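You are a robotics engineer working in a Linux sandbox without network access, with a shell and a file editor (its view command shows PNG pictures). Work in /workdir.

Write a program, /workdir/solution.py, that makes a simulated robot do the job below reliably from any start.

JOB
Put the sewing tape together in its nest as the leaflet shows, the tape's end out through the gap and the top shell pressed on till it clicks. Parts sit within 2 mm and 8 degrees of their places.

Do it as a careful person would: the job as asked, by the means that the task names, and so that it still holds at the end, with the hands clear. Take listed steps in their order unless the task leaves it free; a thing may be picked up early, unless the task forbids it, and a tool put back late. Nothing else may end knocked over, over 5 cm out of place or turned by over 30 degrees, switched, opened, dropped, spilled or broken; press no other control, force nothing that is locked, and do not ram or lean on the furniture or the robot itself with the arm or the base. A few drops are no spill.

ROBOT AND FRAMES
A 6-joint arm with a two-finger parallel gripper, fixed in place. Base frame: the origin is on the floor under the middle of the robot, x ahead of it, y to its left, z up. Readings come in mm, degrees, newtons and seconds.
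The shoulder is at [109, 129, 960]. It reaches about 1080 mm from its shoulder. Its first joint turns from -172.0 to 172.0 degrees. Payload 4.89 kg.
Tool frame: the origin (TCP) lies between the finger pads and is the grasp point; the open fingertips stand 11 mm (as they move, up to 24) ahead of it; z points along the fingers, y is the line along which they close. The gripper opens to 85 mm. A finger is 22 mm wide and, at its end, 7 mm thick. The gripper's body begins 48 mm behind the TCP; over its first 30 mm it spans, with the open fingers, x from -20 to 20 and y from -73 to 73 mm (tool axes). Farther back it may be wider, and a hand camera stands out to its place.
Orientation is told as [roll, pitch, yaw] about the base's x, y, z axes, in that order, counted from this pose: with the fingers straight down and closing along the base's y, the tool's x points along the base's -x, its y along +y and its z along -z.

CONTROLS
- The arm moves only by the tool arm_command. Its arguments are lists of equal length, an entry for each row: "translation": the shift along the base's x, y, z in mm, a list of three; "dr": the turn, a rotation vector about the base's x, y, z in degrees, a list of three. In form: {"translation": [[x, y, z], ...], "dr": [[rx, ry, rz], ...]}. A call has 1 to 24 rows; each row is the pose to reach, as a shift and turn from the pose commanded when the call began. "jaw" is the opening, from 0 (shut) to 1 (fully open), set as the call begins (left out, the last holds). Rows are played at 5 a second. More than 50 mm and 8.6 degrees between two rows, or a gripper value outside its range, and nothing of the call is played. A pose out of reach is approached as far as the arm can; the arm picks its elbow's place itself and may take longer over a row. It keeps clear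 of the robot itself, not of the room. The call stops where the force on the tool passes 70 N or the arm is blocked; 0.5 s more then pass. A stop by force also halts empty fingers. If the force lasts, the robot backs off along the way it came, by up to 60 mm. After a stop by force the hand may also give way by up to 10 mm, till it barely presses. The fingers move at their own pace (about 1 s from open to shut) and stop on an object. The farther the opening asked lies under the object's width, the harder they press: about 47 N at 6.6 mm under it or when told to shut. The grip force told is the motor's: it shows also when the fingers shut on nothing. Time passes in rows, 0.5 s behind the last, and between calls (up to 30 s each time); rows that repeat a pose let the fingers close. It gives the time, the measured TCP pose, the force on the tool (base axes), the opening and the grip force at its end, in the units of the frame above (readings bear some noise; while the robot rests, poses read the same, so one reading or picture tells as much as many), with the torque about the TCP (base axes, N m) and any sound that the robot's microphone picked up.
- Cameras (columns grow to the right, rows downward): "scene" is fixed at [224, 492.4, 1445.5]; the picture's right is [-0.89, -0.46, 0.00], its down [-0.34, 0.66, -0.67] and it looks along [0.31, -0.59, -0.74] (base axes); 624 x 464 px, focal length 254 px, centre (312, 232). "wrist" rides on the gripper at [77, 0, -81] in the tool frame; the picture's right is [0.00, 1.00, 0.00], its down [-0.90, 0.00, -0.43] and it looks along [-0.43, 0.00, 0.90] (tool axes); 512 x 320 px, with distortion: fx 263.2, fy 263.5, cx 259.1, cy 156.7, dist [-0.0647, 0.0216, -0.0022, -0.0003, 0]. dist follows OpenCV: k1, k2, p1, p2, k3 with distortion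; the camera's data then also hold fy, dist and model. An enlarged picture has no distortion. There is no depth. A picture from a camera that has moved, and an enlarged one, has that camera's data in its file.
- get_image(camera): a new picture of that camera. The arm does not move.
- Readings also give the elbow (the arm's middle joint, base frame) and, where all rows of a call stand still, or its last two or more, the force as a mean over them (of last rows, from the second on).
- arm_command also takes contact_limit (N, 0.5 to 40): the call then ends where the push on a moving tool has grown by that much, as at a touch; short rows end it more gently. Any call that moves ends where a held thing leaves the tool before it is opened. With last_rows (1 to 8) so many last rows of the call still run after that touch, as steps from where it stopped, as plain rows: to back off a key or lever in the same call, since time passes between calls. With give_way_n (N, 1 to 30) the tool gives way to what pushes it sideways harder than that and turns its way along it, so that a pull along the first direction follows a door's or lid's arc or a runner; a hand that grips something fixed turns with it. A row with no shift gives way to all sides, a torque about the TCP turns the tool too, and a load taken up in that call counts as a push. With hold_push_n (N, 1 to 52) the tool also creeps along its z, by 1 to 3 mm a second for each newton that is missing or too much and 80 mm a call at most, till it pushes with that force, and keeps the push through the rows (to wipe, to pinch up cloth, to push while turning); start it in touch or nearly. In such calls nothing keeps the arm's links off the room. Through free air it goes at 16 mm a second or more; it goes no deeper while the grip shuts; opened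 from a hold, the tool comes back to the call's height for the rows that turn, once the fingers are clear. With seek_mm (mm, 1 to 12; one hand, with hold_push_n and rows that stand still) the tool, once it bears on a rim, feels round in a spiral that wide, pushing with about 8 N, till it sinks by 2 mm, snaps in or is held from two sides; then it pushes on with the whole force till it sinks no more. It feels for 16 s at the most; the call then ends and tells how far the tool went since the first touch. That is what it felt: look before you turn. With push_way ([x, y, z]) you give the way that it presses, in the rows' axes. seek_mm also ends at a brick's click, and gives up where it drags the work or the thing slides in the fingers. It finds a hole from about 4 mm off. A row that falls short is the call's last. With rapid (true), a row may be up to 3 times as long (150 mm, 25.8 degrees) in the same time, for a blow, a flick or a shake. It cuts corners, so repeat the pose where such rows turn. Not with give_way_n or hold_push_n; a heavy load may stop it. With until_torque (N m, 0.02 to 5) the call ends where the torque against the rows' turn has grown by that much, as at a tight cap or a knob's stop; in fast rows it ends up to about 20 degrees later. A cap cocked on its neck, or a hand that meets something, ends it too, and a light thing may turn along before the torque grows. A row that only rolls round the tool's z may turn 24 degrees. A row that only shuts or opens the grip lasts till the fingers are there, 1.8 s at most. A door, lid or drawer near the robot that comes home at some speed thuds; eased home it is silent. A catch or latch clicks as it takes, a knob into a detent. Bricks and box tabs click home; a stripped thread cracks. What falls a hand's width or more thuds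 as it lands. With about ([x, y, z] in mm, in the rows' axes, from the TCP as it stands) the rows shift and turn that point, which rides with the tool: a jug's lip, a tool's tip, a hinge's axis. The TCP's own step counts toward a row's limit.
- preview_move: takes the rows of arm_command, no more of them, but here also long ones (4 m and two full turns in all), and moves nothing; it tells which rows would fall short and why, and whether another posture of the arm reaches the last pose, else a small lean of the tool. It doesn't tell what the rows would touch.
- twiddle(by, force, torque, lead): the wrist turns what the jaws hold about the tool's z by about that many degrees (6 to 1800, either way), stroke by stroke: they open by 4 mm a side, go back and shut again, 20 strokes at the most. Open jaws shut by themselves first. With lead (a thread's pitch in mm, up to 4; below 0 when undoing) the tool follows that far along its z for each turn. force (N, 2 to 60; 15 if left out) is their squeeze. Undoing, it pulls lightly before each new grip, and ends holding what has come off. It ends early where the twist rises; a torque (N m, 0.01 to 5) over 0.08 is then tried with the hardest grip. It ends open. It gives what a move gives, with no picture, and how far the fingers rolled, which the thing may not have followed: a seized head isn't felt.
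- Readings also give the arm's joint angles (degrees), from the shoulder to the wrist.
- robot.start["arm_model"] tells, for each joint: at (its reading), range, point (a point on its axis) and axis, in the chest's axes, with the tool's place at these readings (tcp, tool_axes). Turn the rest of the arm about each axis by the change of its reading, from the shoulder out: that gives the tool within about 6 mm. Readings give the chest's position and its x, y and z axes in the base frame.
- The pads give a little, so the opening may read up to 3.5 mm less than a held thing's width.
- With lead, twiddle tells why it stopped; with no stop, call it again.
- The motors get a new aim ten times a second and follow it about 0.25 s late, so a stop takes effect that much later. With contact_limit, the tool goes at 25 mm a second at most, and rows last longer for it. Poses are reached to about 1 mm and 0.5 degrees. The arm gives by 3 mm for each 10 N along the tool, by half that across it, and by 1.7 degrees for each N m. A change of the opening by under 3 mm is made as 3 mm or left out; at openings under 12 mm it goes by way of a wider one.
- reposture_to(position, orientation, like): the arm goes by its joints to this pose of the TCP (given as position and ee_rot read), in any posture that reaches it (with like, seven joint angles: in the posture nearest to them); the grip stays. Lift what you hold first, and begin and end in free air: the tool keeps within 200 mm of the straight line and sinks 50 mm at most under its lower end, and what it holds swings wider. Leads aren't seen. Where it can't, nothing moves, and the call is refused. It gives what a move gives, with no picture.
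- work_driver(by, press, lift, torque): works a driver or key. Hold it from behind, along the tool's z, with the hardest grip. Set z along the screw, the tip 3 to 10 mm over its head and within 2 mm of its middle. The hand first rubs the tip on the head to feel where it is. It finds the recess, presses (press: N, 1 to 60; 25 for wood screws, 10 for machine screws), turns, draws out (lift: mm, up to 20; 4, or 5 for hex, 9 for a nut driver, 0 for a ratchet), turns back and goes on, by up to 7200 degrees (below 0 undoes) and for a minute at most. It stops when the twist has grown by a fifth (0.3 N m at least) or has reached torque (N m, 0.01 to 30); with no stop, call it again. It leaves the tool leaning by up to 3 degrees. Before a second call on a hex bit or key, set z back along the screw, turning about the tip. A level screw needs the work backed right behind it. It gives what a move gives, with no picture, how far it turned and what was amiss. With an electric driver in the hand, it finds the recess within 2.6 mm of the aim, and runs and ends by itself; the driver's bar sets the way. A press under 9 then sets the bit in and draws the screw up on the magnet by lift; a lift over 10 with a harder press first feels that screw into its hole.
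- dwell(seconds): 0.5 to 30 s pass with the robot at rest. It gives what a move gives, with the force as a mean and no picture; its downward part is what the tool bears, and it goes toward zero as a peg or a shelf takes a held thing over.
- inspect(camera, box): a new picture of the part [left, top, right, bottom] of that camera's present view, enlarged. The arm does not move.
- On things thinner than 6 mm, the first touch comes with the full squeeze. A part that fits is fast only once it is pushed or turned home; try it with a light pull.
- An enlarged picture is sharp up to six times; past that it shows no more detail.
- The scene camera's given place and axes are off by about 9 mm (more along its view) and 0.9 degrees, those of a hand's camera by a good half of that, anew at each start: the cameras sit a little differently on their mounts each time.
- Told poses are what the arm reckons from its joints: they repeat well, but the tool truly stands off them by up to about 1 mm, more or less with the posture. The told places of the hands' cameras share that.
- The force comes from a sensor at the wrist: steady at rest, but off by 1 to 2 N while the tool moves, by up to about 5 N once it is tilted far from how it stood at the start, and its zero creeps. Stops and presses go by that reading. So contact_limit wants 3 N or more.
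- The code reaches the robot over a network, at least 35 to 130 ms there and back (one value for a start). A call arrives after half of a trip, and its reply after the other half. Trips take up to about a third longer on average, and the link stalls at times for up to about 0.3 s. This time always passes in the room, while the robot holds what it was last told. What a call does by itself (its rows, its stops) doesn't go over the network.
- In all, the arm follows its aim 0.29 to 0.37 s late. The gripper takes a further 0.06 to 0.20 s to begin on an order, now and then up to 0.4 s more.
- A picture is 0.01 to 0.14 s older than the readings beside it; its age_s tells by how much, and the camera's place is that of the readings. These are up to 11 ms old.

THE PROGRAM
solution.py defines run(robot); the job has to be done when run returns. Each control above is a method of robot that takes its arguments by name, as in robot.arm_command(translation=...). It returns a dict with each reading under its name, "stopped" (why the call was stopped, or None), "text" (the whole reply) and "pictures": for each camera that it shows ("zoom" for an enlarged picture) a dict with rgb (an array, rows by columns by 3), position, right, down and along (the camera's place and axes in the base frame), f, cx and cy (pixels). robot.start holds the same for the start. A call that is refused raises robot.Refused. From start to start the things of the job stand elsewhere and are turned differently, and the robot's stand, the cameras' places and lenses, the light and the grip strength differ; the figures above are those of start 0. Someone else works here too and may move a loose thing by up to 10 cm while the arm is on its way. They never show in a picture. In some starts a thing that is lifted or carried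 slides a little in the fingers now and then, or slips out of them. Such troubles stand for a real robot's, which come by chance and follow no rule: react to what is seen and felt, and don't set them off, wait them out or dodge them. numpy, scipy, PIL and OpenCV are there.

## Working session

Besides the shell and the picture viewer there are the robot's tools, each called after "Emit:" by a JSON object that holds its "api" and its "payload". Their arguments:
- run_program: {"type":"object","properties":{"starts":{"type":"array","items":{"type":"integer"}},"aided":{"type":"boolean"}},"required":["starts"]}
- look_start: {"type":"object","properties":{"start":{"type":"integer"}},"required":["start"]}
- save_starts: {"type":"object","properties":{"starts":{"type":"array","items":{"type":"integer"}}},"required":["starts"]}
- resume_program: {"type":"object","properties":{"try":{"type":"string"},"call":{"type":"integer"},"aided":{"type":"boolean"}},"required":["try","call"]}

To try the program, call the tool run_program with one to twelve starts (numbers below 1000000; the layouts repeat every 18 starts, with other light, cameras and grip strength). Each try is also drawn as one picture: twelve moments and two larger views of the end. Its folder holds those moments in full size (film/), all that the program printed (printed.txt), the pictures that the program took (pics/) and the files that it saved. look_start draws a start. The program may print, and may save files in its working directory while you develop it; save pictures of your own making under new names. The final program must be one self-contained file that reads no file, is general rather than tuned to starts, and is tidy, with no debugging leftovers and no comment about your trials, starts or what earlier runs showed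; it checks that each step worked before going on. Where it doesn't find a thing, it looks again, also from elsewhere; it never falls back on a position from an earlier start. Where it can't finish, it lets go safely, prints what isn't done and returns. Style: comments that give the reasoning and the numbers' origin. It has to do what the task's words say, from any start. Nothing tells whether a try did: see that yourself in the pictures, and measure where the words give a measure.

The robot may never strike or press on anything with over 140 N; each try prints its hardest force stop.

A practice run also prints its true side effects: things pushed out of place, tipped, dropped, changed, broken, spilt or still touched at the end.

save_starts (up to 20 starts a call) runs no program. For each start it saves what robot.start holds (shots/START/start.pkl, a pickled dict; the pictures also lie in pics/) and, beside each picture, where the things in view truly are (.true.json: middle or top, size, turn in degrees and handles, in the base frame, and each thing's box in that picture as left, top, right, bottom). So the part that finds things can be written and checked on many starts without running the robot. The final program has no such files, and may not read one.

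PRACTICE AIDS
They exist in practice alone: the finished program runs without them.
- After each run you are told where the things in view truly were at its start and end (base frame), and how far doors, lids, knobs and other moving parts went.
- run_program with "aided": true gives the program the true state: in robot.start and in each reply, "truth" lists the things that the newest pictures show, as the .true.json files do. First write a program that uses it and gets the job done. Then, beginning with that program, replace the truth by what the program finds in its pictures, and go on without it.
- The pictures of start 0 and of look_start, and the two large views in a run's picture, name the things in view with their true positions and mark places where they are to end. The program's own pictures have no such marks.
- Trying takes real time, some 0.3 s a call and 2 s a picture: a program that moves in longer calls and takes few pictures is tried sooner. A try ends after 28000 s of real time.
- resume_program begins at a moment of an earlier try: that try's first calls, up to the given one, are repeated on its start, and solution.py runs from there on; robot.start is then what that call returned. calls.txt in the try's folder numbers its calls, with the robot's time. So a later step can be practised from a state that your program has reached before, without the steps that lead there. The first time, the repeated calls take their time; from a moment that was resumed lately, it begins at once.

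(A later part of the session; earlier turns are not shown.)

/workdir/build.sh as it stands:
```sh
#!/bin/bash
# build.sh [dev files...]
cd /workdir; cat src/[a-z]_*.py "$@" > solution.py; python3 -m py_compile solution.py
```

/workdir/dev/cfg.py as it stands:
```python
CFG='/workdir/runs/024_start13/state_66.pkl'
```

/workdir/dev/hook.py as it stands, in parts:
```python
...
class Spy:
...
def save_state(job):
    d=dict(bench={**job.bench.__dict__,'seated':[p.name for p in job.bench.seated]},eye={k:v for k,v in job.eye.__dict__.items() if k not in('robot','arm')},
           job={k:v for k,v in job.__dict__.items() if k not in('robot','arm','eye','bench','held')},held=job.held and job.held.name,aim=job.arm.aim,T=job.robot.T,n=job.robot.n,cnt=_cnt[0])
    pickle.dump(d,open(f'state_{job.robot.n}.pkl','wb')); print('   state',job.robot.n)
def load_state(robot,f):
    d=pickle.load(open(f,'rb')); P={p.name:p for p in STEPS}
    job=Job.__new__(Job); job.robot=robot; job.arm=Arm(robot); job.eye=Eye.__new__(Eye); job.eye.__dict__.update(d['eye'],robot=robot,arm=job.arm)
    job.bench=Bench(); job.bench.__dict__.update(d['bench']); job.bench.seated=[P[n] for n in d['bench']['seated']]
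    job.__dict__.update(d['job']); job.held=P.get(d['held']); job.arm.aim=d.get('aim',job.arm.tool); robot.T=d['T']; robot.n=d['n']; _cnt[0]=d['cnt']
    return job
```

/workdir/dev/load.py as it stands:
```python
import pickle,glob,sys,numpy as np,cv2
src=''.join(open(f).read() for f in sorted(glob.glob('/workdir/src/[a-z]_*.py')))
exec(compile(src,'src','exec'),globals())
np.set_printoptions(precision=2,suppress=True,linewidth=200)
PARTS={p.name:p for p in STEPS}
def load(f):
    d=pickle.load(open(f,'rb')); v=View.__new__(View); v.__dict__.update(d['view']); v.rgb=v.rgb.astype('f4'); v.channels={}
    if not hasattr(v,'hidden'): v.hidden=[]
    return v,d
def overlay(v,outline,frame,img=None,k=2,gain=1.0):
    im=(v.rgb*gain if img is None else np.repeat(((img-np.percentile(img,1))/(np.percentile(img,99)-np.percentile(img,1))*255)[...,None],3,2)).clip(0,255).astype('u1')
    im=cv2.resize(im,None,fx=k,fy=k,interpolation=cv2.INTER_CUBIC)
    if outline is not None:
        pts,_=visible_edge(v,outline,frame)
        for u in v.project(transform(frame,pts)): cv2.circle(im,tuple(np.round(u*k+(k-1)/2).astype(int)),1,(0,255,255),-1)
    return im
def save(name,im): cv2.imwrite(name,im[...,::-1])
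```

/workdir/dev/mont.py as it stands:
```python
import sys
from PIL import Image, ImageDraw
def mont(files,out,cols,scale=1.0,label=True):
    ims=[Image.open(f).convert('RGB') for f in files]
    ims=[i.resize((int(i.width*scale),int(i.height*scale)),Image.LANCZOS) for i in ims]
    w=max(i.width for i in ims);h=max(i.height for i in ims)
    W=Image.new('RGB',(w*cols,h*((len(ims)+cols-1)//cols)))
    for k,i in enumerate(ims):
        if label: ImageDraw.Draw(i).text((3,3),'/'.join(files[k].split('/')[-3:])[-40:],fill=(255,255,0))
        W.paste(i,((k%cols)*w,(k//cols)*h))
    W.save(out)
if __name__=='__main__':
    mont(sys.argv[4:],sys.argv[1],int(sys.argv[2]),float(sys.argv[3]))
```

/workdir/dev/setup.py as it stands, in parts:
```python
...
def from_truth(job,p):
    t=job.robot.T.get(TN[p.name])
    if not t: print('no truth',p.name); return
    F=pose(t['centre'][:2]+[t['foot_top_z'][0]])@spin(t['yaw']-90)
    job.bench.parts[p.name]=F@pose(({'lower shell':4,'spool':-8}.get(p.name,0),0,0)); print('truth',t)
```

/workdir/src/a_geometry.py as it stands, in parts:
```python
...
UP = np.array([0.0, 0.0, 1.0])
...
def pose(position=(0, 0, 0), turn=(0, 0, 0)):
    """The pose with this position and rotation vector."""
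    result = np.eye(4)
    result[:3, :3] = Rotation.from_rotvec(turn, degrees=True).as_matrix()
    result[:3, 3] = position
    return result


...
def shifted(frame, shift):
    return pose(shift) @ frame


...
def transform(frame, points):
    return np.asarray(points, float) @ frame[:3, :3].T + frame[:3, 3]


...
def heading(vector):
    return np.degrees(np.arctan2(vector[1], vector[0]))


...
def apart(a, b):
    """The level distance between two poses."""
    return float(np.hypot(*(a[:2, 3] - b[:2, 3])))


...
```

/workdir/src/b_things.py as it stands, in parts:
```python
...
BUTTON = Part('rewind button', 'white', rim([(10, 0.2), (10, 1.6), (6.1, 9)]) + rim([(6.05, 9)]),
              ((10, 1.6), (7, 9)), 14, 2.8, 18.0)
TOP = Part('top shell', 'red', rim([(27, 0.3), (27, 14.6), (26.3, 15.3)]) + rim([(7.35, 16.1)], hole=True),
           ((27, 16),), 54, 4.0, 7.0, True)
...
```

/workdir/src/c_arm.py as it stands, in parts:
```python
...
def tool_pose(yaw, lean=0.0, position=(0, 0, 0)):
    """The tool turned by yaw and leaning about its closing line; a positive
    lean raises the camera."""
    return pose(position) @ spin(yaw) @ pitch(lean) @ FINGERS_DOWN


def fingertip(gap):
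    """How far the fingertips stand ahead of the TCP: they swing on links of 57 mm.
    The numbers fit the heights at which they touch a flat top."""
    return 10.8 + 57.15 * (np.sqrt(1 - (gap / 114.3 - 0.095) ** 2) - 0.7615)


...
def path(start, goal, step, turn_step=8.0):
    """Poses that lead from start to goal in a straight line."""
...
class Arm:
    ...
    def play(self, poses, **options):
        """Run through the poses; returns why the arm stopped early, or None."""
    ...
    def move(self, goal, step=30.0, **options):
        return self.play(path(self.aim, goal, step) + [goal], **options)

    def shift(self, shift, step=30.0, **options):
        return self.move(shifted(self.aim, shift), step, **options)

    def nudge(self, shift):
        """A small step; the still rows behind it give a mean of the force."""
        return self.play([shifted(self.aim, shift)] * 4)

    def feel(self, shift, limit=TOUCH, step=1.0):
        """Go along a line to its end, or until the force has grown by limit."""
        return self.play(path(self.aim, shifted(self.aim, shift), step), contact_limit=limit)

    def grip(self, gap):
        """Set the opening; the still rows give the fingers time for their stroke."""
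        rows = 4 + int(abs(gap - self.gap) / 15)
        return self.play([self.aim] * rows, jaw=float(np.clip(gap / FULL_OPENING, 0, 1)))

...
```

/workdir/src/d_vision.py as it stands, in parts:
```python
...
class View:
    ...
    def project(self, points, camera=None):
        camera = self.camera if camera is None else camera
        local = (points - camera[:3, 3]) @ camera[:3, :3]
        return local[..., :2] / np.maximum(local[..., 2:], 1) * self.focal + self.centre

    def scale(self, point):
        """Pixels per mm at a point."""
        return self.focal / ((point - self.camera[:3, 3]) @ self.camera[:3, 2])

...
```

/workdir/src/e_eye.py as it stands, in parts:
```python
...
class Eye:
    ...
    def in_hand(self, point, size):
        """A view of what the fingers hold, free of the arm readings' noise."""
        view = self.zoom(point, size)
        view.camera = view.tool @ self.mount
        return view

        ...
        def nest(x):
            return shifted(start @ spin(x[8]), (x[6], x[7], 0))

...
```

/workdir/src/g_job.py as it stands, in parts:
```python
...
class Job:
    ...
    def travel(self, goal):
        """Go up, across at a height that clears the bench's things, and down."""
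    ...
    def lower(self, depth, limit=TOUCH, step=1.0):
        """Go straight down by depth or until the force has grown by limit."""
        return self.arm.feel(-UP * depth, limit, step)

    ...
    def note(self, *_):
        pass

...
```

View /tmp/m.png

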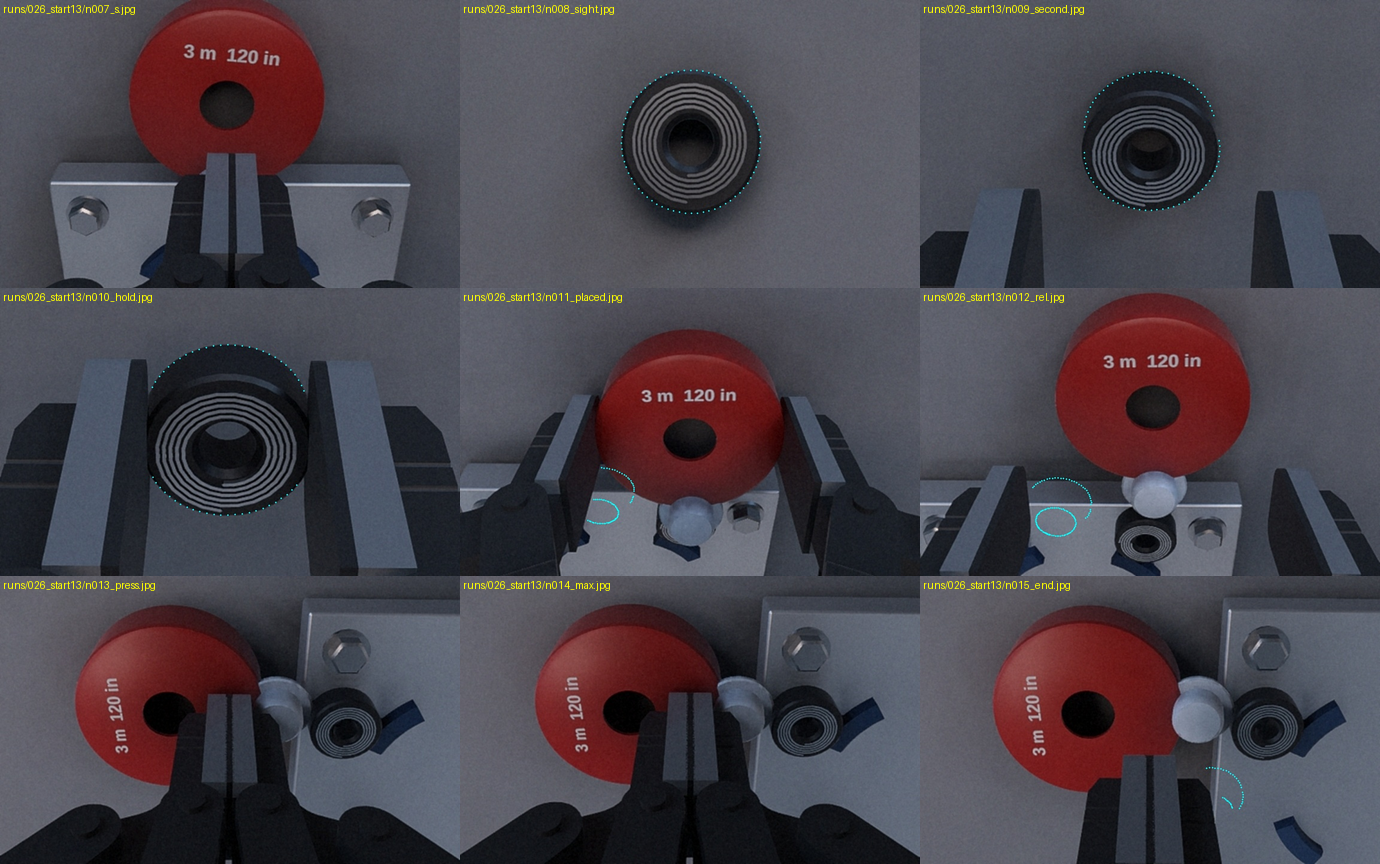

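```bash
cd /workdir && echo "CFG='/workdir/runs/017_start13/state_46.pkl'" > dev/cfg.py && cat > dev/probe12.py <<'E'
def run(robot):
    robot=Spy(robot)
    job=load_state(robot,CFG); arm=job.arm; b=job.bench
    F=b.parts[BUTTON.name]; T=b.parts[TOP.name]; h=heading(F[:3,3]-T[:3,3]); r=apart(F,T)
    def tr(tag):
        v=job.eye.in_hand(np.r_[arm.tool[:2,3],755],80); t=robot.T['top tape shell']; u=robot.T['rewind button']; print(tag,arm.tool[:3,3]-c,arm.force,t['centre'],t['tilt'],t['foot_top_z'],u['centre'],u['tilt'],u['yaw'],'r %.1f'%np.hypot(*(np.array(t['centre'])-u['centre'])[:2])); return v
    arm.grip(62)
    c=T[:3,3]+(.5,0,0); c[2]=736.0+fingertip(54)
    job.travel(tool_pose(h,0,c+UP*25)); job.lower(25); arm.grip(50)
    z=arm.aim[2,3]; arm.shift(UP*35,5)
    goal=tool_pose(90,0,(b.nest[0,3],b.nest[1,3],z+35))
    arm.move(goal,10); job.lower(24); print(arm.tool[2,3]-z-12); arm.grip(60); arm.shift(UP*30); job.note('at',BUTTON,F,0,tr('at'))
    arm.grip(0); c=b.nest[:3,3]+(0,r-7-11-1.5,16+fingertip(0)+2)
    arm.move(tool_pose(90,LEAN,c+UP*6)); job.lower(12); arm.nudge(-UP*2); save_state(job)
    c=arm.tool[:3,3].copy()
    def push(goal):
        for k in range(30):
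            fy=-arm.force[1]
            dz=np.clip((arm.force[2]-(3+0.55*abs(fy)))*.25,-2,2)
            s=arm.nudge((0,np.clip((goal-fy)*.25,-3,2),dz))
            if s: print(s)
            if abs(-arm.force[1]-goal)<2.5 or arm.tool[1,3]>c[1]+20: break
    for cyc in range(3):
        push(30); tr('half'); push(54); job.note('max',BUTTON,F,0,tr('max'))
        if arm.tool[1,3]>c[1]+20: break
        push(5); tr('low')
    arm.shift((0,-2,25)); job.note('low',BUTTON,F,0,tr('end'))
LEAN=-6
E
./build.sh dev/hook.py dev/cfg.py dev/setup.py dev/probe12.py
```

```text
(no output)
```

Emit:
{"api": "resume_program", "payload": {"try": "017_start13", "call": 46, "aided": true}}

```text
start 13: the program ran to its end; ended at 141 s after 39 calls; force stops 0; side effects: none; picture: runs/027_start13/film.png
truly, at the start (base frame, mm): lower tape shell middle [687.0, 371.0, 740.0], turned 32.0 degrees; spring drum middle [813.0, 102.0, 734.0], turned 86.0 degrees; tape spool middle [458.0, 270.0, 737.0], turned -2.0 degrees; button spring middle [613.0, 255.0, 745.0], turned 147.0 degrees; rewind button middle [740.0, 158.0, 747.0], turned -96.0 degrees; top tape shell middle [755.0, 170.0, 738.0], turned -56.0 degrees; small parts board middle [835.0, 326.0, 741.0], turned -36.0 degrees
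truly, at the end (base frame, mm): lower tape shell middle [687.0, 371.0, 740.0], turned 32.0 degrees; spring drum middle [813.0, 102.0, 734.0], turned 86.0 degrees; tape spool middle [458.0, 270.0, 737.0], turned -2.0 degrees; brake ring middle [872.0, 334.0, 751.0], turned -36.0 degrees; button spring middle [625.0, 300.0, 745.0], turned 151.0 degrees; rewind button middle [662.0, 294.0, 760.0], turned 132.0 degrees; top tape shell middle [660.0, 270.0, 750.0], turned 173.0 degrees; small parts board middle [835.0, 326.0, 741.0], turned -36.0 degrees; sewing tape leaflet middle [668.0, 549.0, 863.0], turned -7.0 degrees; press ram middle [1077.0, 327.0, 797.0], turned 0.0 degrees
-0.30443216862840927
at [-94.8  99.4  41.1] [ 0.  -0.1 -0.6] [660.0, 270.0, 750.0] 0 [742.0, 758.0] [661.0, 291.0, 760.0] 5 135.0 r 21.0
[60] #6 at rewind button foot [740. 158. 742.] yaw 174.0 slant 0.0 share 0.00 ('| true', [661.0, 291.0, 760.0], [754.0, 765.0], 135.0, 5)
   state 64
half [ 1.1 22.6  8.2] [ 0.  -5.8 13.1] [660.0, 281.0, 766.0] 45 [741.0, 792.0] [662.0, 304.0, 757.0] 39 139.0 r 23.1
max [ 0.9 25.3  8.4] [ 0.2 -5.  11.3] [660.0, 283.0, 768.0] 50 [741.0, 795.0] [661.0, 305.0, 756.0] 46 144.0 r 22.0
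[82] #7 max rewind button foot [740. 158. 742.] yaw 174.0 slant 0.0 share 0.00 ('| true', [661.0, 305.0, 756.0], [742.0, 769.0], 144.0, 46)
end [ 0.2 24.8 28.2] [ 0.8 -0.1 -0.5] [660.0, 270.0, 750.0] 0 [742.0, 758.0] [662.0, 294.0, 760.0] 4 132.0 r 24.1
[85] #8 low rewind button foot [740. 158. 742.] yaw 174.0 slant 0.0 share 0.00 ('| true', [662.0, 294.0, 760.0], [754.0, 765.0], 132.0, 4)
```

```bash
cd /workdir && grep -v '^\[[0-9]*\] #' runs/027_start13/printed.txt | head -8 | cut -c1-200; python3 dev/mont.py /tmp/m.png 3 0.5 $(ls runs/027_start13/n0*.jpg | tail -9)
```

```text
-0.30443216862840927
at [-94.8  99.4  41.1] [ 0.  -0.1 -0.6] [660.0, 270.0, 750.0] 0 [742.0, 758.0] [661.0, 291.0, 760.0] 5 135.0 r 21.0
   state 64
half [ 1.1 22.6  8.2] [ 0.  -5.8 13.1] [660.0, 281.0, 766.0] 45 [741.0, 792.0] [662.0, 304.0, 757.0] 39 139.0 r 23.1
max [ 0.9 25.3  8.4] [ 0.2 -5.  11.3] [660.0, 283.0, 768.0] 50 [741.0, 795.0] [661.0, 305.0, 756.0] 46 144.0 r 22.0
end [ 0.2 24.8 28.2] [ 0.8 -0.1 -0.5] [660.0, 270.0, 750.0] 0 [742.0, 758.0] [662.0, 294.0, 760.0] 4 132.0 r 24.1
```

View /tmp/m.png

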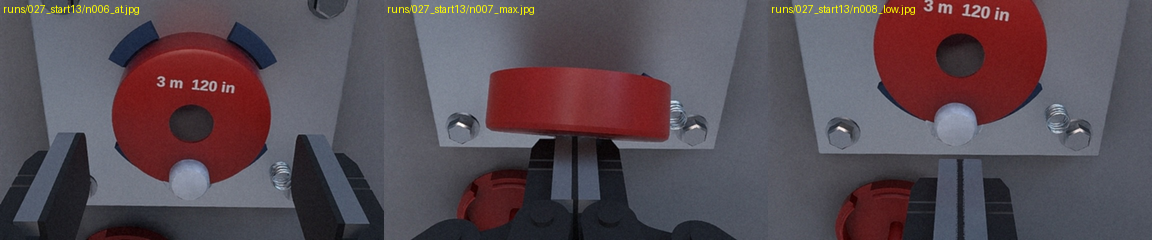

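```bash
cd /workdir && echo "CFG='/workdir/runs/024_start13/state_66.pkl'" > dev/cfg.py && cat > dev/probe10.py <<'E'
def run(robot):
    robot=Spy(robot)
    job=load_state(robot,CFG); arm=job.arm; b=job.bench
    F=b.parts[BUTTON.name]
    def tr(tag):
        v=job.eye.in_hand(np.r_[arm.tool[:2,3],745],80); t=robot.T['top tape shell']; u=robot.T['rewind button']; print(tag,arm.tool[:3,3]-c,arm.force,arm.gap,t['centre'],t['tilt'],t['foot_top_z'],u['centre'],u['tilt'],u['yaw'],'r %.1f'%np.hypot(*(np.array(t['centre'])-u['centre'])[:2])); return v
    c=arm.tool[:3,3].copy()
    arm.shift(UP*5); arm.grip(4.5); arm.move(tool_pose(90,-4,c+(0,0,5))); job.lower(8); c=arm.tool[:3,3].copy()
    def push(goal):
        for k in range(30):
            fy=-arm.force[1]
            dz=np.clip((arm.force[2]-(5+0.35*abs(fy)))*.25,-2,2)
            s=arm.nudge((0,np.clip((goal-fy)*.25,-3,2),dz))
            if s: print(s)
            if abs(-arm.force[1]-goal)<2.5 or arm.tool[1,3]>c[1]+26: break
    for cyc in range(3):
        push(30); tr('half'); push(62); job.note('max',BUTTON,F,0,tr('max'))
        if arm.tool[1,3]>c[1]+25: break
        for a in (6,-12,6):
            arm.move(arm.aim@pose(turn=(0,0,a)),1.0); push(60); tr('twist')
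        push(5); tr('low')
        if arm.tool[1,3]>c[1]+22: break
    arm.shift((0,-2,25)); job.note('low',BUTTON,F,0,tr('end'))
E
./build.sh dev/hook.py dev/cfg.py dev/probe10.py
```

```text
(no output)
```

Emit:
{"api": "resume_program", "payload": {"try": "024_start13", "call": 66, "aided": true}}

```text
start 13: the program ran to its end; ended at 281 s after 126 calls; force stops 0; side effects: none; picture: runs/028_start13/film.png
truly, at the start (base frame, mm): lower tape shell middle [687.0, 371.0, 740.0], turned 32.0 degrees; spring drum middle [813.0, 102.0, 734.0], turned 86.0 degrees; tape spool middle [458.0, 270.0, 737.0], turned -2.0 degrees; button spring middle [613.0, 255.0, 745.0], turned 147.0 degrees; rewind button middle [740.0, 158.0, 747.0], turned -96.0 degrees; top tape shell middle [755.0, 170.0, 738.0], turned -56.0 degrees; small parts board middle [835.0, 326.0, 741.0], turned -36.0 degrees
truly, at the end (base frame, mm): lower tape shell middle [687.0, 371.0, 740.0], turned 32.0 degrees; spring drum middle [813.0, 102.0, 734.0], turned 86.0 degrees; tape spool middle [458.0, 270.0, 737.0], turned -2.0 degrees; brake ring middle [872.0, 334.0, 751.0], turned -36.0 degrees; rewind button middle [661.0, 219.0, 748.0], turned 140.0 degrees; top tape shell middle [659.0, 192.0, 738.0], turned 176.0 degrees; small parts board middle [835.0, 326.0, 741.0], turned -36.0 degrees; sewing tape leaflet middle [668.0, 549.0, 863.0], turned -7.0 degrees; press ram middle [1077.0, 327.0, 797.0], turned 0.0 degrees; return spring middle [1105.0, 205.0, 755.0], turned 0.0 degrees
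54.0], 135.0, 6)
twist [ 2.7 10.   0.7] [ -3.5 -59.   24.7] 0.0 [663.0, 193.0, 742.0] 9 [730.0, 753.0] [661.0, 214.0, 748.0] 6 135.0 r 21.1
twist [5.2 9.9 0.8] [  4.2 -57.4  24.5] 0.0 [667.0, 193.0, 741.0] 8 [729.0, 753.0] [661.0, 214.0, 748.0] 6 135.0 r 21.8
twist [ 4.1 10.   0.8] [  0.1 -57.7  25.7] 0.0 [665.0, 193.0, 741.0] 8 [730.0, 753.0] [661.0, 214.0, 748.0] 6 135.0 r 21.4
low [ 2.1  8.2 -1.2] [ 3.4 -6.7  8.3] 0.0 [662.0, 193.0, 738.0] 0 [730.0, 746.0] [661.0, 214.0, 748.0] 6 135.0 r 21.0
half [ 1.9  9.3 -1.4] [ -2.  -31.6  16. ] 0.0 [662.0, 193.0, 738.0] 0 [730.0, 746.0] [661.0, 214.0, 748.0] 6 135.0 r 21.0
max [ 4.4 11.1 -0.2] [  1.  -61.   23.1] 0.0 [664.0, 193.0, 739.0] 4 [730.0, 749.0] [661.0, 214.0, 748.0] 6 135.0 r 21.2
[129] #8 max rewind button foot [740. 158. 742.] yaw 174.0 slant 0.0 share 0.00 ('| true', [661.0, 214.0, 748.0], [742.0, 754.0], 135.0, 6)
twist [ 3.7 11.2 -0.1] [ -1.2 -60.9  25.4] 0.0 [663.0, 193.0, 739.0] 4 [730.0, 749.0] [661.0, 214.0, 748.0] 6 135.0 r 21.1
twist [ 6.  11.3 -0.2] [  4.3 -59.4  25. ] 0.0 [667.0, 193.0, 739.0] 4 [730.0, 749.0] [661.0, 214.0, 748.0] 6 135.0 r 21.8
twist [ 4.3 11.1 -0.6] [  0.6 -60.2  25.6] 0.0 [664.0, 193.0, 739.0] 3 [730.0, 749.0] [661.0, 214.0, 748.0] 6 135.0 r 21.2
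low [ 2.8  9.  -1.2] [ 4.7 -5.3 10.4] 0.0 [663.0, 193.0, 738.0] 0 [730.0, 746.0] [661.0, 214.0, 748.0] 6 135.0 r 21.1
half [ 2.2  9.8 -0.9] [  1.3 -28.3  13.1] 0.0 [662.0, 193.0, 738.0] 1 [730.0, 747.0] [661.0, 214.0, 748.0] 6 135.0 r 21.0
max [ 3.  11.  -0.4] [ -2.8 -59.7  23. ] 0.0 [663.0, 193.0, 739.0] 3 [730.0, 749.0] [661.0, 214.0, 748.0] 6 135.0 r 21.1
[167] #9 max rewind button foot [740. 158. 742.] yaw 174.0 slant 0.0 share 0.00 ('| true', [661.0, 214.0, 748.0], [742.0, 754.0], 135.0, 6)
twist [ 2.4 10.9 -0.3] [ -5.8 -59.4  25.2] 0.0 [662.0, 193.0, 739.0] 4 [730.0, 749.0] [661.0, 214.0, 748.0] 6 135.0 r 21.0
twist [ 5.1 11.2 -0.3] [  3.5 -60.   25.1] 0.0 [666.0, 193.0, 740.0] 4 [730.0, 749.0] [661.0, 214.0, 748.0] 6 135.0 r 21.6
twist [ 3.4 11.1 -0.3] [ -1.3 -58.6  25.7] 0.0 [664.0, 193.0, 739.0] 4 [730.0, 749.0] [661.0, 214.0, 748.0] 6 135.0 r 21.2
low [ 2.5  8.8 -1.1] [ 5.  -5.7 10.1] 0.0 [663.0, 193.0, 738.0] 0 [730.0, 746.0] [661.0, 214.0, 748.0] 6 135.0 r 21.1
end [ 0.3  9.5 18.3] [ 0.6  0.2 -0.7] 4.1 [659.0, 192.0, 738.0] 0 [730.0, 746.0] [661.0, 219.0, 748.0] 3 140.0 r 27.1
[192] #10 low rewind button foot [740. 158. 742.] yaw 174.0 slant 0.0 share 0.00 ('| true', [661.0, 219.0, 748.0], [742.0, 753.0], 140.0, 3)
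```

```bash
cd /workdir && grep -v '^\[[0-9]*\] #' runs/028_start13/printed.txt | head -10 | cut -c1-200
```

```text
half [ 0.8  6.  -0.3] [ -3.3 -27.3  12.5] 0.0 [661.0, 193.0, 738.0] 1 [730.0, 747.0] [661.0, 214.0, 748.0] 6 135.0 r 21.0
max [3.5 9.2 0.7] [ -0.3 -60.1  23.7] 0.0 [664.0, 193.0, 741.0] 8 [730.0, 753.0] [661.0, 214.0, 748.0] 6 135.0 r 21.2
twist [ 2.7 10.   0.7] [ -3.5 -59.   24.7] 0.0 [663.0, 193.0, 742.0] 9 [730.0, 753.0] [661.0, 214.0, 748.0] 6 135.0 r 21.1
twist [5.2 9.9 0.8] [  4.2 -57.4  24.5] 0.0 [667.0, 193.0, 741.0] 8 [729.0, 753.0] [661.0, 214.0, 748.0] 6 135.0 r 21.8
twist [ 4.1 10.   0.8] [  0.1 -57.7  25.7] 0.0 [665.0, 193.0, 741.0] 8 [730.0, 753.0] [661.0, 214.0, 748.0] 6 135.0 r 21.4
low [ 2.1  8.2 -1.2] [ 3.4 -6.7  8.3] 0.0 [662.0, 193.0, 738.0] 0 [730.0, 746.0] [661.0, 214.0, 748.0] 6 135.0 r 21.0
half [ 1.9  9.3 -1.4] [ -2.  -31.6  16. ] 0.0 [662.0, 193.0, 738.0] 0 [730.0, 746.0] [661.0, 214.0, 748.0] 6 135.0 r 21.0
max [ 4.4 11.1 -0.2] [  1.  -61.   23.1] 0.0 [664.0, 193.0, 739.0] 4 [730.0, 749.0] [661.0, 214.0, 748.0] 6 135.0 r 21.2
twist [ 3.7 11.2 -0.1] [ -1.2 -60.9  25.4] 0.0 [663.0, 193.0, 739.0] 4 [730.0, 749.0] [661.0, 214.0, 748.0] 6 135.0 r 21.1
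twist [ 6.  11.3 -0.2] [  4.3 -59.4  25. ] 0.0 [667.0, 193.0, 739.0] 4 [730.0, 749.0] [661.0, 214.0, 748.0] 6 135.0 r 21.8
```

```bash
cd /workdir && tail -1 runs/028_start13/calls.txt; cat > dev/probe13.py <<'E'
def run(robot):
    robot=Spy(robot)
    job=load_state(robot,CFG); arm=job.arm; b=job.bench; arm.aim=arm.tool
    F=b.parts[BUTTON.name]
    def tr(tag):
        v=job.eye.in_hand(np.r_[arm.tool[:2,3],745],80); t=robot.T['top tape shell']; u=robot.T['rewind button']; print(tag,arm.tool[:3,3],arm.force,arm.gap,arm.squeeze,t['centre'],t['tilt'],t['foot_top_z'],u['centre'],u['tilt'],u['yaw'],'r %.1f'%np.hypot(*(np.array(t['centre'])-u['centre'])[:2])); job.note(tag,BUTTON,F,0,v)
    arm.grip(22); tr('s'); from_truth(job,TOP); from_truth(job,BUTTON)
    F=b.parts[BUTTON.name]; T=b.parts[TOP.name]; h=heading(F[:3,3]-T[:3,3])
    c=F[:3,3].copy(); c[2]=746.6+fingertip(14)
    job.travel(tool_pose(90,0,c+UP*12)); job.lower(12); arm.grip(0); tr('grip')
    about=np.r_[c[:2],748]
    def turn(v,shift=(0,0,0)):
        p=transform(arm.aim,(0,0,fingertip(14)-1))
        arm.play(path(arm.aim,pose(p+shift,v)@shifted(arm.aim,-p),2,2.0))
    arm.feel((0,8,0),6); tr('butt')
    for k in range(3):
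        turn((8,0,0),(0,0,2)); tr('far down'); turn((-8,0,0),(0,0,-2)); 
        arm.nudge((0,(15+arm.force[1])*.2,0)); tr('pull')
        turn((0,0,15)); turn((0,0,-30)); turn((0,0,15)); tr('twist')
        arm.nudge((0,(15+arm.force[1])*.2,0))
    arm.nudge((0,arm.force[1]*.2,0)); arm.shift(UP*15,3); tr('up')
E
./build.sh dev/hook.py dev/cfg.py dev/setup.py dev/probe13.py
```

```text
192 280.5 s inspect
```

Emit:
{"api": "resume_program", "payload": {"try": "028_start13", "call": 192, "aided": true}}

```text
start 13: the program ran to its end; ended at 359 s after 54 calls; force stops 0; side effects: tp button is still touched; picture: runs/029_start13/film.png
truly, at the start (base frame, mm): lower tape shell middle [687.0, 371.0, 740.0], turned 32.0 degrees; spring drum middle [813.0, 102.0, 734.0], turned 86.0 degrees; tape spool middle [458.0, 270.0, 737.0], turned -2.0 degrees; button spring middle [613.0, 255.0, 745.0], turned 147.0 degrees; rewind button middle [740.0, 158.0, 747.0], turned -96.0 degrees; top tape shell middle [755.0, 170.0, 738.0], turned -56.0 degrees; small parts board middle [835.0, 326.0, 741.0], turned -36.0 degrees
truly, at the end (base frame, mm): lower tape shell middle [687.0, 371.0, 740.0], turned 32.0 degrees; spring drum middle [813.0, 102.0, 734.0], turned 86.0 degrees; tape spool middle [458.0, 270.0, 737.0], turned -2.0 degrees; brake ring middle [872.0, 334.0, 751.0], turned -36.0 degrees; rewind button middle [660.0, 232.0, 762.0], turned 148.0 degrees; top tape shell middle [661.0, 200.0, 770.0], turned -180.0 degrees; small parts board middle [835.0, 326.0, 741.0], turned -36.0 degrees; sewing tape leaflet middle [668.0, 549.0, 863.0], turned -7.0 degrees; press ram middle [1077.0, 327.0, 797.0], turned 0.0 degrees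; return spring middle [1105.0, 205.0, 755.0], turned 0.0 degrees; tooling rack middle [1105.0, 265.0, 752.0], turned 0.0 degrees
', [661.0, 220.0, 750.0], [743.0, 756.0], 140.0, 7)
pull [661.8 221.2 771.7] [-0.2 -7.5  6.3] 14.0 49.1 [660.0, 193.0, 739.0] 3 [730.0, 749.0] [662.0, 221.0, 748.0] 2 140.0 r 28.1
[84] #11 pull rewind button foot [661. 219. 742.] yaw 50.0 slant 0.0 share 0.00 ('| true', [662.0, 221.0, 748.0], [743.0, 753.0], 140.0, 2)
twist [660.8 222.8 771.9] [ 0.2 -2.1  3.3] 14.0 48.8 [659.0, 193.0, 740.0] 5 [730.0, 750.0] [661.0, 222.0, 748.0] 0 141.0 r 29.1
[89] #12 twist rewind button foot [661. 219. 742.] yaw 50.0 slant 0.0 share 0.00 ('| true', [661.0, 222.0, 748.0], [744.0, 753.0], 141.0, 0)
far down [660.5 219.7 771.9] [ 0.9 -7.1 -0.6] 14.0 49.0 [658.0, 193.0, 738.0] 0 [730.0, 746.0] [660.0, 223.0, 749.0] 5 141.0 r 30.1
[93] #13 far down rewind button foot [661. 219. 742.] yaw 50.0 slant 0.0 share 0.00 ('| true', [660.0, 223.0, 749.0], [743.0, 754.0], 141.0, 5)
pull [660.8 224.8 771.4] [ 0.7 -8.6  1.7] 14.0 49.1 [658.0, 193.0, 742.0] 9 [730.0, 754.0] [661.0, 224.0, 748.0] 4 141.0 r 31.1
[97] #14 pull rewind button foot [661. 219. 742.] yaw 50.0 slant 0.0 share 0.00 ('| true', [661.0, 224.0, 748.0], [742.0, 753.0], 141.0, 4)
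twist [661.2 227.7 771.5] [ 0.3 -1.4  2.8] 13.5 48.7 [663.0, 193.0, 744.0] 12 [730.0, 758.0] [661.0, 225.0, 748.0] 7 148.0 r 32.1
[102] #15 twist rewind button foot [661. 219. 742.] yaw 50.0 slant 0.0 share 0.00 ('| true', [661.0, 225.0, 748.0], [741.0, 754.0], 148.0, 7)
far down [661.4 227.5 773.9] [-0.4  1.3  3.1] 13.5 48.8 [663.0, 194.0, 754.0] 26 [735.0, 774.0] [661.0, 227.0, 750.0] 21 149.0 r 33.1
[106] #16 far down rewind button foot [661. 219. 742.] yaw 50.0 slant 0.0 share 0.00 ('| true', [661.0, 227.0, 750.0], [740.0, 759.0], 149.0, 21)
pull [661.6 233.1 774.6] [-0.1 -2.3  9.5] 13.5 47.9 [663.0, 197.0, 761.0] 35 [738.0, 783.0] [662.0, 229.0, 751.0] 30 150.0 r 32.0
[110] #17 pull rewind button foot [661. 219. 742.] yaw 50.0 slant 0.0 share 0.00 ('| true', [662.0, 229.0, 751.0], [740.0, 762.0], 150.0, 30)
twist [661.6 233.5 774.1] [ 0.4 -0.7  9.9] 13.5 48.9 [662.0, 197.0, 758.0] 32 [737.0, 779.0] [662.0, 229.0, 750.0] 27 148.0 r 32.0
[115] #18 twist rewind button foot [661. 219. 742.] yaw 50.0 slant 0.0 share 0.00 ('| true', [662.0, 229.0, 750.0], [740.0, 761.0], 148.0, 27)
up [660.4 236.2 785.7] [-0.1  0.1 -1. ] 13.5 49.1 [661.0, 200.0, 770.0] 34 [748.0, 792.0] [660.0, 232.0, 762.0] 29 148.0 r 32.0
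[120] #19 up rewind button foot [661. 219. 742.] yaw 50.0 slant 0.0 share 0.00 ('| true', [660.0, 232.0, 762.0], [751.0, 772.0], 148.0, 29)
```

```bash
cd /workdir && grep -v '^\[[0-9]*\] #' runs/029_start13/printed.txt | grep -v ^truth| head -10 | cut -c1-200
```

```text
s [661.1 200.5 789.1] [ 0.1  0.1 -1.2] 21.9 0.0 [659.0, 192.0, 738.0] 0 [730.0, 746.0] [661.0, 219.0, 748.0] 3 140.0 r 27.1
grip [660.9 218.9 771.6] [-0.1  0.3  2. ] 14.0 48.4 [659.0, 192.0, 739.0] 4 [730.0, 749.0] [661.0, 219.0, 748.0] 3 140.0 r 27.1
butt [661.1 220.3 771.6] [-0.5 -0.6  2.8] 14.0 48.5 [659.0, 193.0, 739.0] 4 [730.0, 749.0] [661.0, 220.0, 748.0] 3 140.0 r 27.1
far down [661.1 216.3 772.8] [ 0.1 -2.3  0.5] 14.0 49.1 [659.0, 193.0, 738.0] 1 [730.0, 747.0] [661.0, 220.0, 750.0] 7 140.0 r 27.1
pull [661.8 221.2 771.7] [-0.2 -7.5  6.3] 14.0 49.1 [660.0, 193.0, 739.0] 3 [730.0, 749.0] [662.0, 221.0, 748.0] 2 140.0 r 28.1
twist [660.8 222.8 771.9] [ 0.2 -2.1  3.3] 14.0 48.8 [659.0, 193.0, 740.0] 5 [730.0, 750.0] [661.0, 222.0, 748.0] 0 141.0 r 29.1
far down [660.5 219.7 771.9] [ 0.9 -7.1 -0.6] 14.0 49.0 [658.0, 193.0, 738.0] 0 [730.0, 746.0] [660.0, 223.0, 749.0] 5 141.0 r 30.1
pull [660.8 224.8 771.4] [ 0.7 -8.6  1.7] 14.0 49.1 [658.0, 193.0, 742.0] 9 [730.0, 754.0] [661.0, 224.0, 748.0] 4 141.0 r 31.1
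twist [661.2 227.7 771.5] [ 0.3 -1.4  2.8] 13.5 48.7 [663.0, 193.0, 744.0] 12 [730.0, 758.0] [661.0, 225.0, 748.0] 7 148.0 r 32.1
far down [661.4 227.5 773.9] [-0.4  1.3  3.1] 13.5 48.8 [663.0, 194.0, 754.0] 26 [735.0, 774.0] [661.0, 227.0, 750.0] 21 149.0 r 33.1
```

```bash
cd /workdir && cat > dev/probe13.py <<'E'
def run(robot):
    robot=Spy(robot)
    job=load_state(robot,CFG); arm=job.arm; b=job.bench; arm.aim=arm.tool
    F=b.parts[BUTTON.name]
    def tr(tag):
        v=job.eye.in_hand(np.r_[arm.tool[:2,3],745],80); t=robot.T['top tape shell']; u=robot.T['rewind button']; r=np.hypot(*(np.array(t['centre'])-u['centre'])[:2]); print(tag,arm.tool[:3,3],arm.force,arm.gap,t['centre'],t['tilt'],u['centre'],u['tilt'],u['yaw'],'r %.1f'%r); return r,v
    def turn(v,shift=(0,0,0)):
        p=transform(arm.aim,(0,0,fingertip(14)-1))
        arm.play(path(arm.aim,pose(p+shift,v)@shifted(arm.aim,-p),2,2.0))
    arm.grip(22)
    for k in range(6):
        r,v=tr('s'); job.note('s',BUTTON,F,0,v)
        if r>37: break
        u=robot.T['rewind button']
        c=np.r_[u['centre'][:2],746.3+fingertip(14)]
        arm.move(tool_pose(90,0,c+UP*12)); job.lower(12); arm.grip(0); tr('grip')
        arm.feel((0,12,0),4); 
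        turn((12,0,0),(0,2,1)); tr('far down')
        turn((0,0,20)); turn((0,0,-40)); turn((0,0,20)); tr('twist')
        turn((-12,0,0),(0,-2,-1))
        arm.grip(22); arm.shift(UP*12)
E
./build.sh dev/hook.py dev/cfg.py dev/setup.py dev/probe13.py
```

```text
(no output)
```

Emit:
{"api": "resume_program", "payload": {"try": "028_start13", "call": 192, "aided": true}}

```text
start 13: the program ran to its end; ended at 447 s after 98 calls; force stops 0; side effects: none; picture: runs/030_start13/film.png
truly, at the start (base frame, mm): lower tape shell middle [687.0, 371.0, 740.0], turned 32.0 degrees; spring drum middle [813.0, 102.0, 734.0], turned 86.0 degrees; tape spool middle [458.0, 270.0, 737.0], turned -2.0 degrees; button spring middle [613.0, 255.0, 745.0], turned 147.0 degrees; rewind button middle [740.0, 158.0, 747.0], turned -96.0 degrees; top tape shell middle [755.0, 170.0, 738.0], turned -56.0 degrees; small parts board middle [835.0, 326.0, 741.0], turned -36.0 degrees
truly, at the end (base frame, mm): lower tape shell middle [687.0, 371.0, 740.0], turned 32.0 degrees; spring drum middle [813.0, 102.0, 734.0], turned 86.0 degrees; tape spool middle [458.0, 270.0, 737.0], turned -2.0 degrees; brake ring middle [872.0, 334.0, 751.0], turned -36.0 degrees; rewind button middle [674.0, 227.0, 747.0], turned 145.0 degrees; top tape shell middle [679.0, 189.0, 738.0], turned -163.0 degrees; small parts board middle [835.0, 326.0, 741.0], turned -36.0 degrees; sewing tape leaflet middle [668.0, 549.0, 863.0], turned -7.0 degrees; press ram middle [1077.0, 327.0, 797.0], turned 0.0 degrees; return spring middle [1105.0, 205.0, 755.0], turned 0.0 degrees; tooling rack middle [1105.0, 265.0, 752.0], turned 0.0 degrees
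 -0.1 -0.4] 22.4 [661.0, 189.0, 738.0] 0 [661.0, 219.0, 748.0] 5 145.0 r 30.0
[88] #8 s rewind button foot [740. 158. 742.] yaw 174.0 slant 0.0 share 0.00 ('| true', [661.0, 219.0, 748.0], [742.0, 754.0], 145.0, 5)
grip [661.6 219.2 771.1] [ 0.5 -0.6  2. ] 13.5 [661.0, 188.0, 738.0] 1 [662.0, 219.0, 748.0] 4 144.0 r 31.0
far down [660.8 217.9 772.2] [0.  1.5 1.7] 13.5 [661.0, 191.0, 739.0] 2 [661.0, 222.0, 748.0] 2 145.0 r 31.0
twist [662.2 216.9 775.4] [ 1.2 -0.3  8.9] 0.0 [662.0, 192.0, 742.0] 10 [664.0, 225.0, 747.0] 5 141.0 r 33.1
s [662.2 220.6 787.6] [ 0.1  0.  -0.8] 21.9 [673.0, 193.0, 738.0] 0 [674.0, 224.0, 748.0] 5 142.0 r 31.0
[107] #9 s rewind button foot [740. 158. 742.] yaw 174.0 slant 0.0 share 0.00 ('| true', [674.0, 224.0, 748.0], [742.0, 754.0], 142.0, 5)
grip [674.5 223.3 770.5] [-0.2  0.4  1.1] 13.5 [674.0, 192.0, 738.0] 0 [675.0, 224.0, 749.0] 5 144.0 r 32.0
far down [674.7 222.7 771.7] [0.6 1.5 2.4] 13.5 [675.0, 191.0, 744.0] 12 [675.0, 225.0, 748.0] 7 145.0 r 34.0
twist [674.9 222.9 772.9] [1.6 0.3 3.8] 13.5 [675.0, 191.0, 751.0] 21 [675.0, 224.0, 749.0] 16 146.0 r 33.0
s [674.7 225.2 781.9] [ 0.  -0.2 -0.6] 22.4 [674.0, 187.0, 738.0] 0 [675.0, 219.0, 748.0] 5 144.0 r 32.0
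[126] #10 s rewind button foot [740. 158. 742.] yaw 174.0 slant 0.0 share 0.00 ('| true', [675.0, 219.0, 748.0], [742.0, 754.0], 144.0, 5)
grip [675.5 218.4 770.4] [-0.5 -0.3  0.5] 13.5 [676.0, 185.0, 739.0] 1 [675.0, 219.0, 748.0] 4 144.0 r 34.0
far down [675.  223.5 770.9] [ 0.1 -0.3  0.4] 13.5 [675.0, 192.0, 741.0] 7 [675.0, 228.0, 747.0] 3 144.0 r 36.0
twist [675.2 224.2 771.5] [1.8 0.9 3.9] 13.5 [678.0, 192.0, 745.0] 12 [675.0, 228.0, 748.0] 7 145.0 r 36.1
s [674.9 227.4 781.8] [-0.1  0.3 -0.9] 22.4 [679.0, 191.0, 738.0] 0 [674.0, 225.0, 748.0] 5 144.0 r 34.4
[145] #11 s rewind button foot [740. 158. 742.] yaw 174.0 slant 0.0 share 0.00 ('| true', [674.0, 225.0, 748.0], [742.0, 754.0], 144.0, 5)
grip [673.9 224.5 770.2] [ 0.1 -0.3 -0.2] 13.5 [679.0, 191.0, 738.0] 0 [674.0, 225.0, 748.0] 5 145.0 r 34.4
far down [673.9 224.1 771.7] [ 0.4 -0.7  1.9] 13.5 [680.0, 192.0, 738.0] 0 [674.0, 230.0, 749.0] 12 146.0 r 38.5
twist [673.4 223.1 771. ] [-0.2  1.5  2.9] 13.5 [679.0, 189.0, 738.0] 0 [673.0, 229.0, 748.0] 12 145.0 r 40.4
s [673.9 226.1 781.7] [ 0.   0.3 -1.4] 22.4 [679.0, 189.0, 738.0] 0 [674.0, 227.0, 747.0] 0 145.0 r 38.3
[164] #12 s rewind button foot [740. 158. 742.] yaw 174.0 slant 0.0 share 0.00 ('| true', [674.0, 227.0, 747.0], [742.0, 751.0], 145.0, 0)
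```

```bash
cd /workdir && grep -v '^\[[0-9]*\] #' runs/030_start13/printed.txt | grep -v ^truth| head -12 | cut -c1-200
```

```text
s [661.2 200.6 789.1] [ 0.1  0.1 -1.2] 21.9 [659.0, 192.0, 738.0] 0 [661.0, 219.0, 748.0] 3 140.0 r 27.1
grip [660.6 219.3 771.6] [0.1 0.6 3.5] 14.0 [659.0, 192.0, 739.0] 3 [661.0, 219.0, 748.0] 3 140.0 r 27.1
far down [660.8 216.4 772. ] [ 0.3 -2.1  2.6] 13.5 [660.0, 193.0, 738.0] 0 [661.0, 220.0, 748.0] 5 143.0 r 27.0
twist [661.  217.2 772.5] [0.7 1.1 2.7] 13.5 [660.0, 192.0, 738.0] 0 [661.0, 221.0, 749.0] 5 144.0 r 29.0
s [660.7 220.7 782.9] [ 0.5 -0.1 -0.4] 22.4 [661.0, 189.0, 738.0] 0 [661.0, 219.0, 748.0] 5 145.0 r 30.0
grip [661.6 219.2 771.1] [ 0.5 -0.6  2. ] 13.5 [661.0, 188.0, 738.0] 1 [662.0, 219.0, 748.0] 4 144.0 r 31.0
far down [660.8 217.9 772.2] [0.  1.5 1.7] 13.5 [661.0, 191.0, 739.0] 2 [661.0, 222.0, 748.0] 2 145.0 r 31.0
twist [662.2 216.9 775.4] [ 1.2 -0.3  8.9] 0.0 [662.0, 192.0, 742.0] 10 [664.0, 225.0, 747.0] 5 141.0 r 33.1
s [662.2 220.6 787.6] [ 0.1  0.  -0.8] 21.9 [673.0, 193.0, 738.0] 0 [674.0, 224.0, 748.0] 5 142.0 r 31.0
grip [674.5 223.3 770.5] [-0.2  0.4  1.1] 13.5 [674.0, 192.0, 738.0] 0 [675.0, 224.0, 749.0] 5 144.0 r 32.0
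far down [674.7 222.7 771.7] [0.6 1.5 2.4] 13.5 [675.0, 191.0, 744.0] 12 [675.0, 225.0, 748.0] 7 145.0 r 34.0
twist [674.9 222.9 772.9] [1.6 0.3 3.8] 13.5 [675.0, 191.0, 751.0] 21 [675.0, 224.0, 749.0] 16 146.0 r 33.0
```

```bash
cd /workdir && python3 - <<'E'
import pickle,glob,json,numpy as np,re
for s in range(18):
    T={}
    for f in glob.glob(f'shots/{s}/pics/*.true.json'):
        for t in json.load(open(f))['things']: T[t['name']]=t
    for f in glob.glob(f'runs/00[56]_start{s}/truth.pkl'):
        d=pickle.load(open(f,'rb'))
        for k in d:
            t=d[k] if isinstance(d,dict) else k; T.setdefault(t['name'],t)
    st=pickle.load(open(f'shots/{s}/start.pkl','rb'))
    L=T.get('sewing tape leaflet'); B=T.get('small parts board')
    out=f"{s} start{[int(v) for v in st['position']]}"
    if L: out+=f" L{[int(v) for v in L['centre'][:2]]}{L['yaw']:.0f}"
    if B: out+=f" B{[int(v) for v in B['centre'][:2]]}"
    for n,a in (('lower tape shell','lo'),('spring drum','dr'),('tape spool','sp'),('brake ring','ri'),('button spring','sg'),('rewind button','bu'),('top tape shell','to')):
        t=T.get(n)
        if not t: out+=f' {a}?'; continue
        c=np.array(t['centre'][:2]); out+=f" {a}({c[0]:.0f},{c[1]:.0f},{t['foot_top_z'][0]-730:.0f})"
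        if L:
            y=np.radians(L['yaw']); d=-((c-L['centre'][:2])@[-np.sin(y),np.cos(y)])-97
            if d<90: out+=f'L{d:.0f}'
    print(out)
E
python3 - <<'E'
import glob,pickle,sys
sys.path.insert(0,'/workdir/dev')
from load import *
fs=[f for f in sorted(glob.glob('/workdir/runs/01[13]_*/n*.pkl')) if pickle.load(open(f,'rb'))['part']=='button spring']
ims=[]
for f in fs:
    v,d=load(f); c=v.project(transform(d['frame'],UP*3.3)); s=v.scale(d['frame'][:3,3]); k=20/s
    M=np.array([[k,0,150-k*c[0]],[0,k,150-k*c[1]]]); im=cv2.warpAffine(v.rgb,M,(300,300),flags=cv2.INTER_CUBIC).clip(0,255).astype('u1')
    cv2.putText(im,f[-28:-4],(2,12),0,.4,(255,255,0)); ims.append(im)
print(len(ims)); ims=ims[:24]
while len(ims)%6: ims.append(ims[0]*0)
save('/tmp/m.png',np.vstack([np.hstack(ims[i:i+6]) for i in range(0,len(ims),6)]))
E
```

```text
0 start[531, -34, 973] L[601, 536]-4 B[825, 268] lo(594,137,0) dr(544,367,0)L76 sp(491,222,0) ri(853,294,19) sg(714,306,12) bu(726,98,0) to(488,117,0)
1 start[582, 103, 1006] L[767, 439]1 B[892, 90] lo(660,48,0) dr(610,148,0) sp(525,178,0) ri(897,128,19) sg(642,230,0) bu(515,108,0) to(611,285,0)L54
2 start[473, -174, 993] L[808, 437]-9 B[887, 221] lo(758,9,0) dr(767,257,0)L87 sp(598,229,0) ri(906,253,19)L69 sg(862,77,0) bu(1052,158,0) to(590,86,0)
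3 start[529, -72, 1016] L[605, 533]-4 B[805, 251] lo(469,361,0)L84 dr(650,370,0)L62 sp(507,188,0) ri(836,273,19) sg(549,355,0)L84 bu(675,345,0)L86 to(649,148,0)
4 start[432, -64, 1060] L[841, 502]-10 B[1054, 197] lo(862,87,0) dr(635,157,0) sp(622,271,0) ri(1067,232,19) sg(933,309,0)L77 bu(735,49,0) to(726,315,0)
5 start[509, 200, 984] L[658, 584]3 B[857, 294] lo(574,227,0) dr(465,251,0) sp(694,166,0) ri(882,323,19) sg(714,340,12) bu(771,222,0) to(477,414,0)L63
6 start[608, 122, 1071] L[730, 535]-10 B[944, 309] lo(573,120,0) dr(593,321,0) sp(574,256,0) ri(974,332,19)L61 sg(675,255,0) bu(869,171,0) to(762,182,0)
7 start[579, 1, 975] L[773, 469]6 B[982, 150] lo(757,64,0) dr(939,290,0) sp(660,116,0) ri(992,186,19) sg(796,312,0)L62 bu(843,111,11) to(851,78,0)
8 start[459, -69, 978] L[817, 493]11 B[947, 163] lo(773,77,0) dr(770,307,0)L77 sp(581,176,0) ri(972,191,19) sg(978,288,0) bu(851,122,0) to(710,267,0)
9 start[440, 31, 979] L[721, 500]5 B[952, 272] lo(806,97,0) dr(847,173,0) sp(759,325,0)L81 ri(967,306,19) sg(517,224,0) bu(700,345,12)L56 to(678,335,0)L64
10 start[490, -86, 1060] L[898, 403]-4 B[977, 157] lo(618,8,0) dr(708,11,0) sp(692,105,0) ri(996,189,19) sg(761,269,0)L46 bu(969,47,0) to(714,211,0)
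11 start[575, -199, 986] L[689, 393]-7 B[912, 31] lo(488,75,0) dr(962,272,0)L-10 sp(633,132,0) ri(939,57,19) sg(1010,108,0) bu(842,190,0)L86 to(650,-4,0)
12 start[427, 380, 1018] L[772, 456]3 B[998, 217] lo(940,103,0) dr(647,93,0) sp(616,230,0) ri(1019,248,19) sg(895,287,0)L78 bu(1014,108,0) to(716,76,0)
13 start[553, 86, 984] L[668, 549]-7 B[835, 326] lo(687,371,0)L77 dr(813,102,0) sp(458,270,0) ri(872,334,19) sg(613,255,12) bu(740,158,12) to(755,170,0)
14 start[465, -54, 1014] L[684, 431]-1 B[900, 152] lo(701,27,0) dr(569,122,0) sp(587,259,0)L77 ri(919,185,19) sg(778,100,0) bu(568,6,0) to(669,274,0)L60
15 start[255, 465, 1054] L[751, 512]-5 B[829, 256] lo(666,141,0) dr(927,335,0)L64 sp(555,168,0) ri(850,287,19) sg(771,138,0) bu(871,370,0)L34 to(439,274,0)
16 start[227, 371, 1039] L[688, 538]8 B[867, 239] lo(595,102,0) dr(703,361,0)L80 sp(493,263,0) ri(894,265,19) sg(751,363,0)L85 bu(791,360,0) to(686,140,0)
17 start[451, -167, 1059] L[661, 408]9 B[887, 137] lo(646,11,0) dr(964,15,0) sp(792,10,0) ri(918,157,19) sg(692,256,0)L58 bu(921,251,0) to(576,180,0)
36
```

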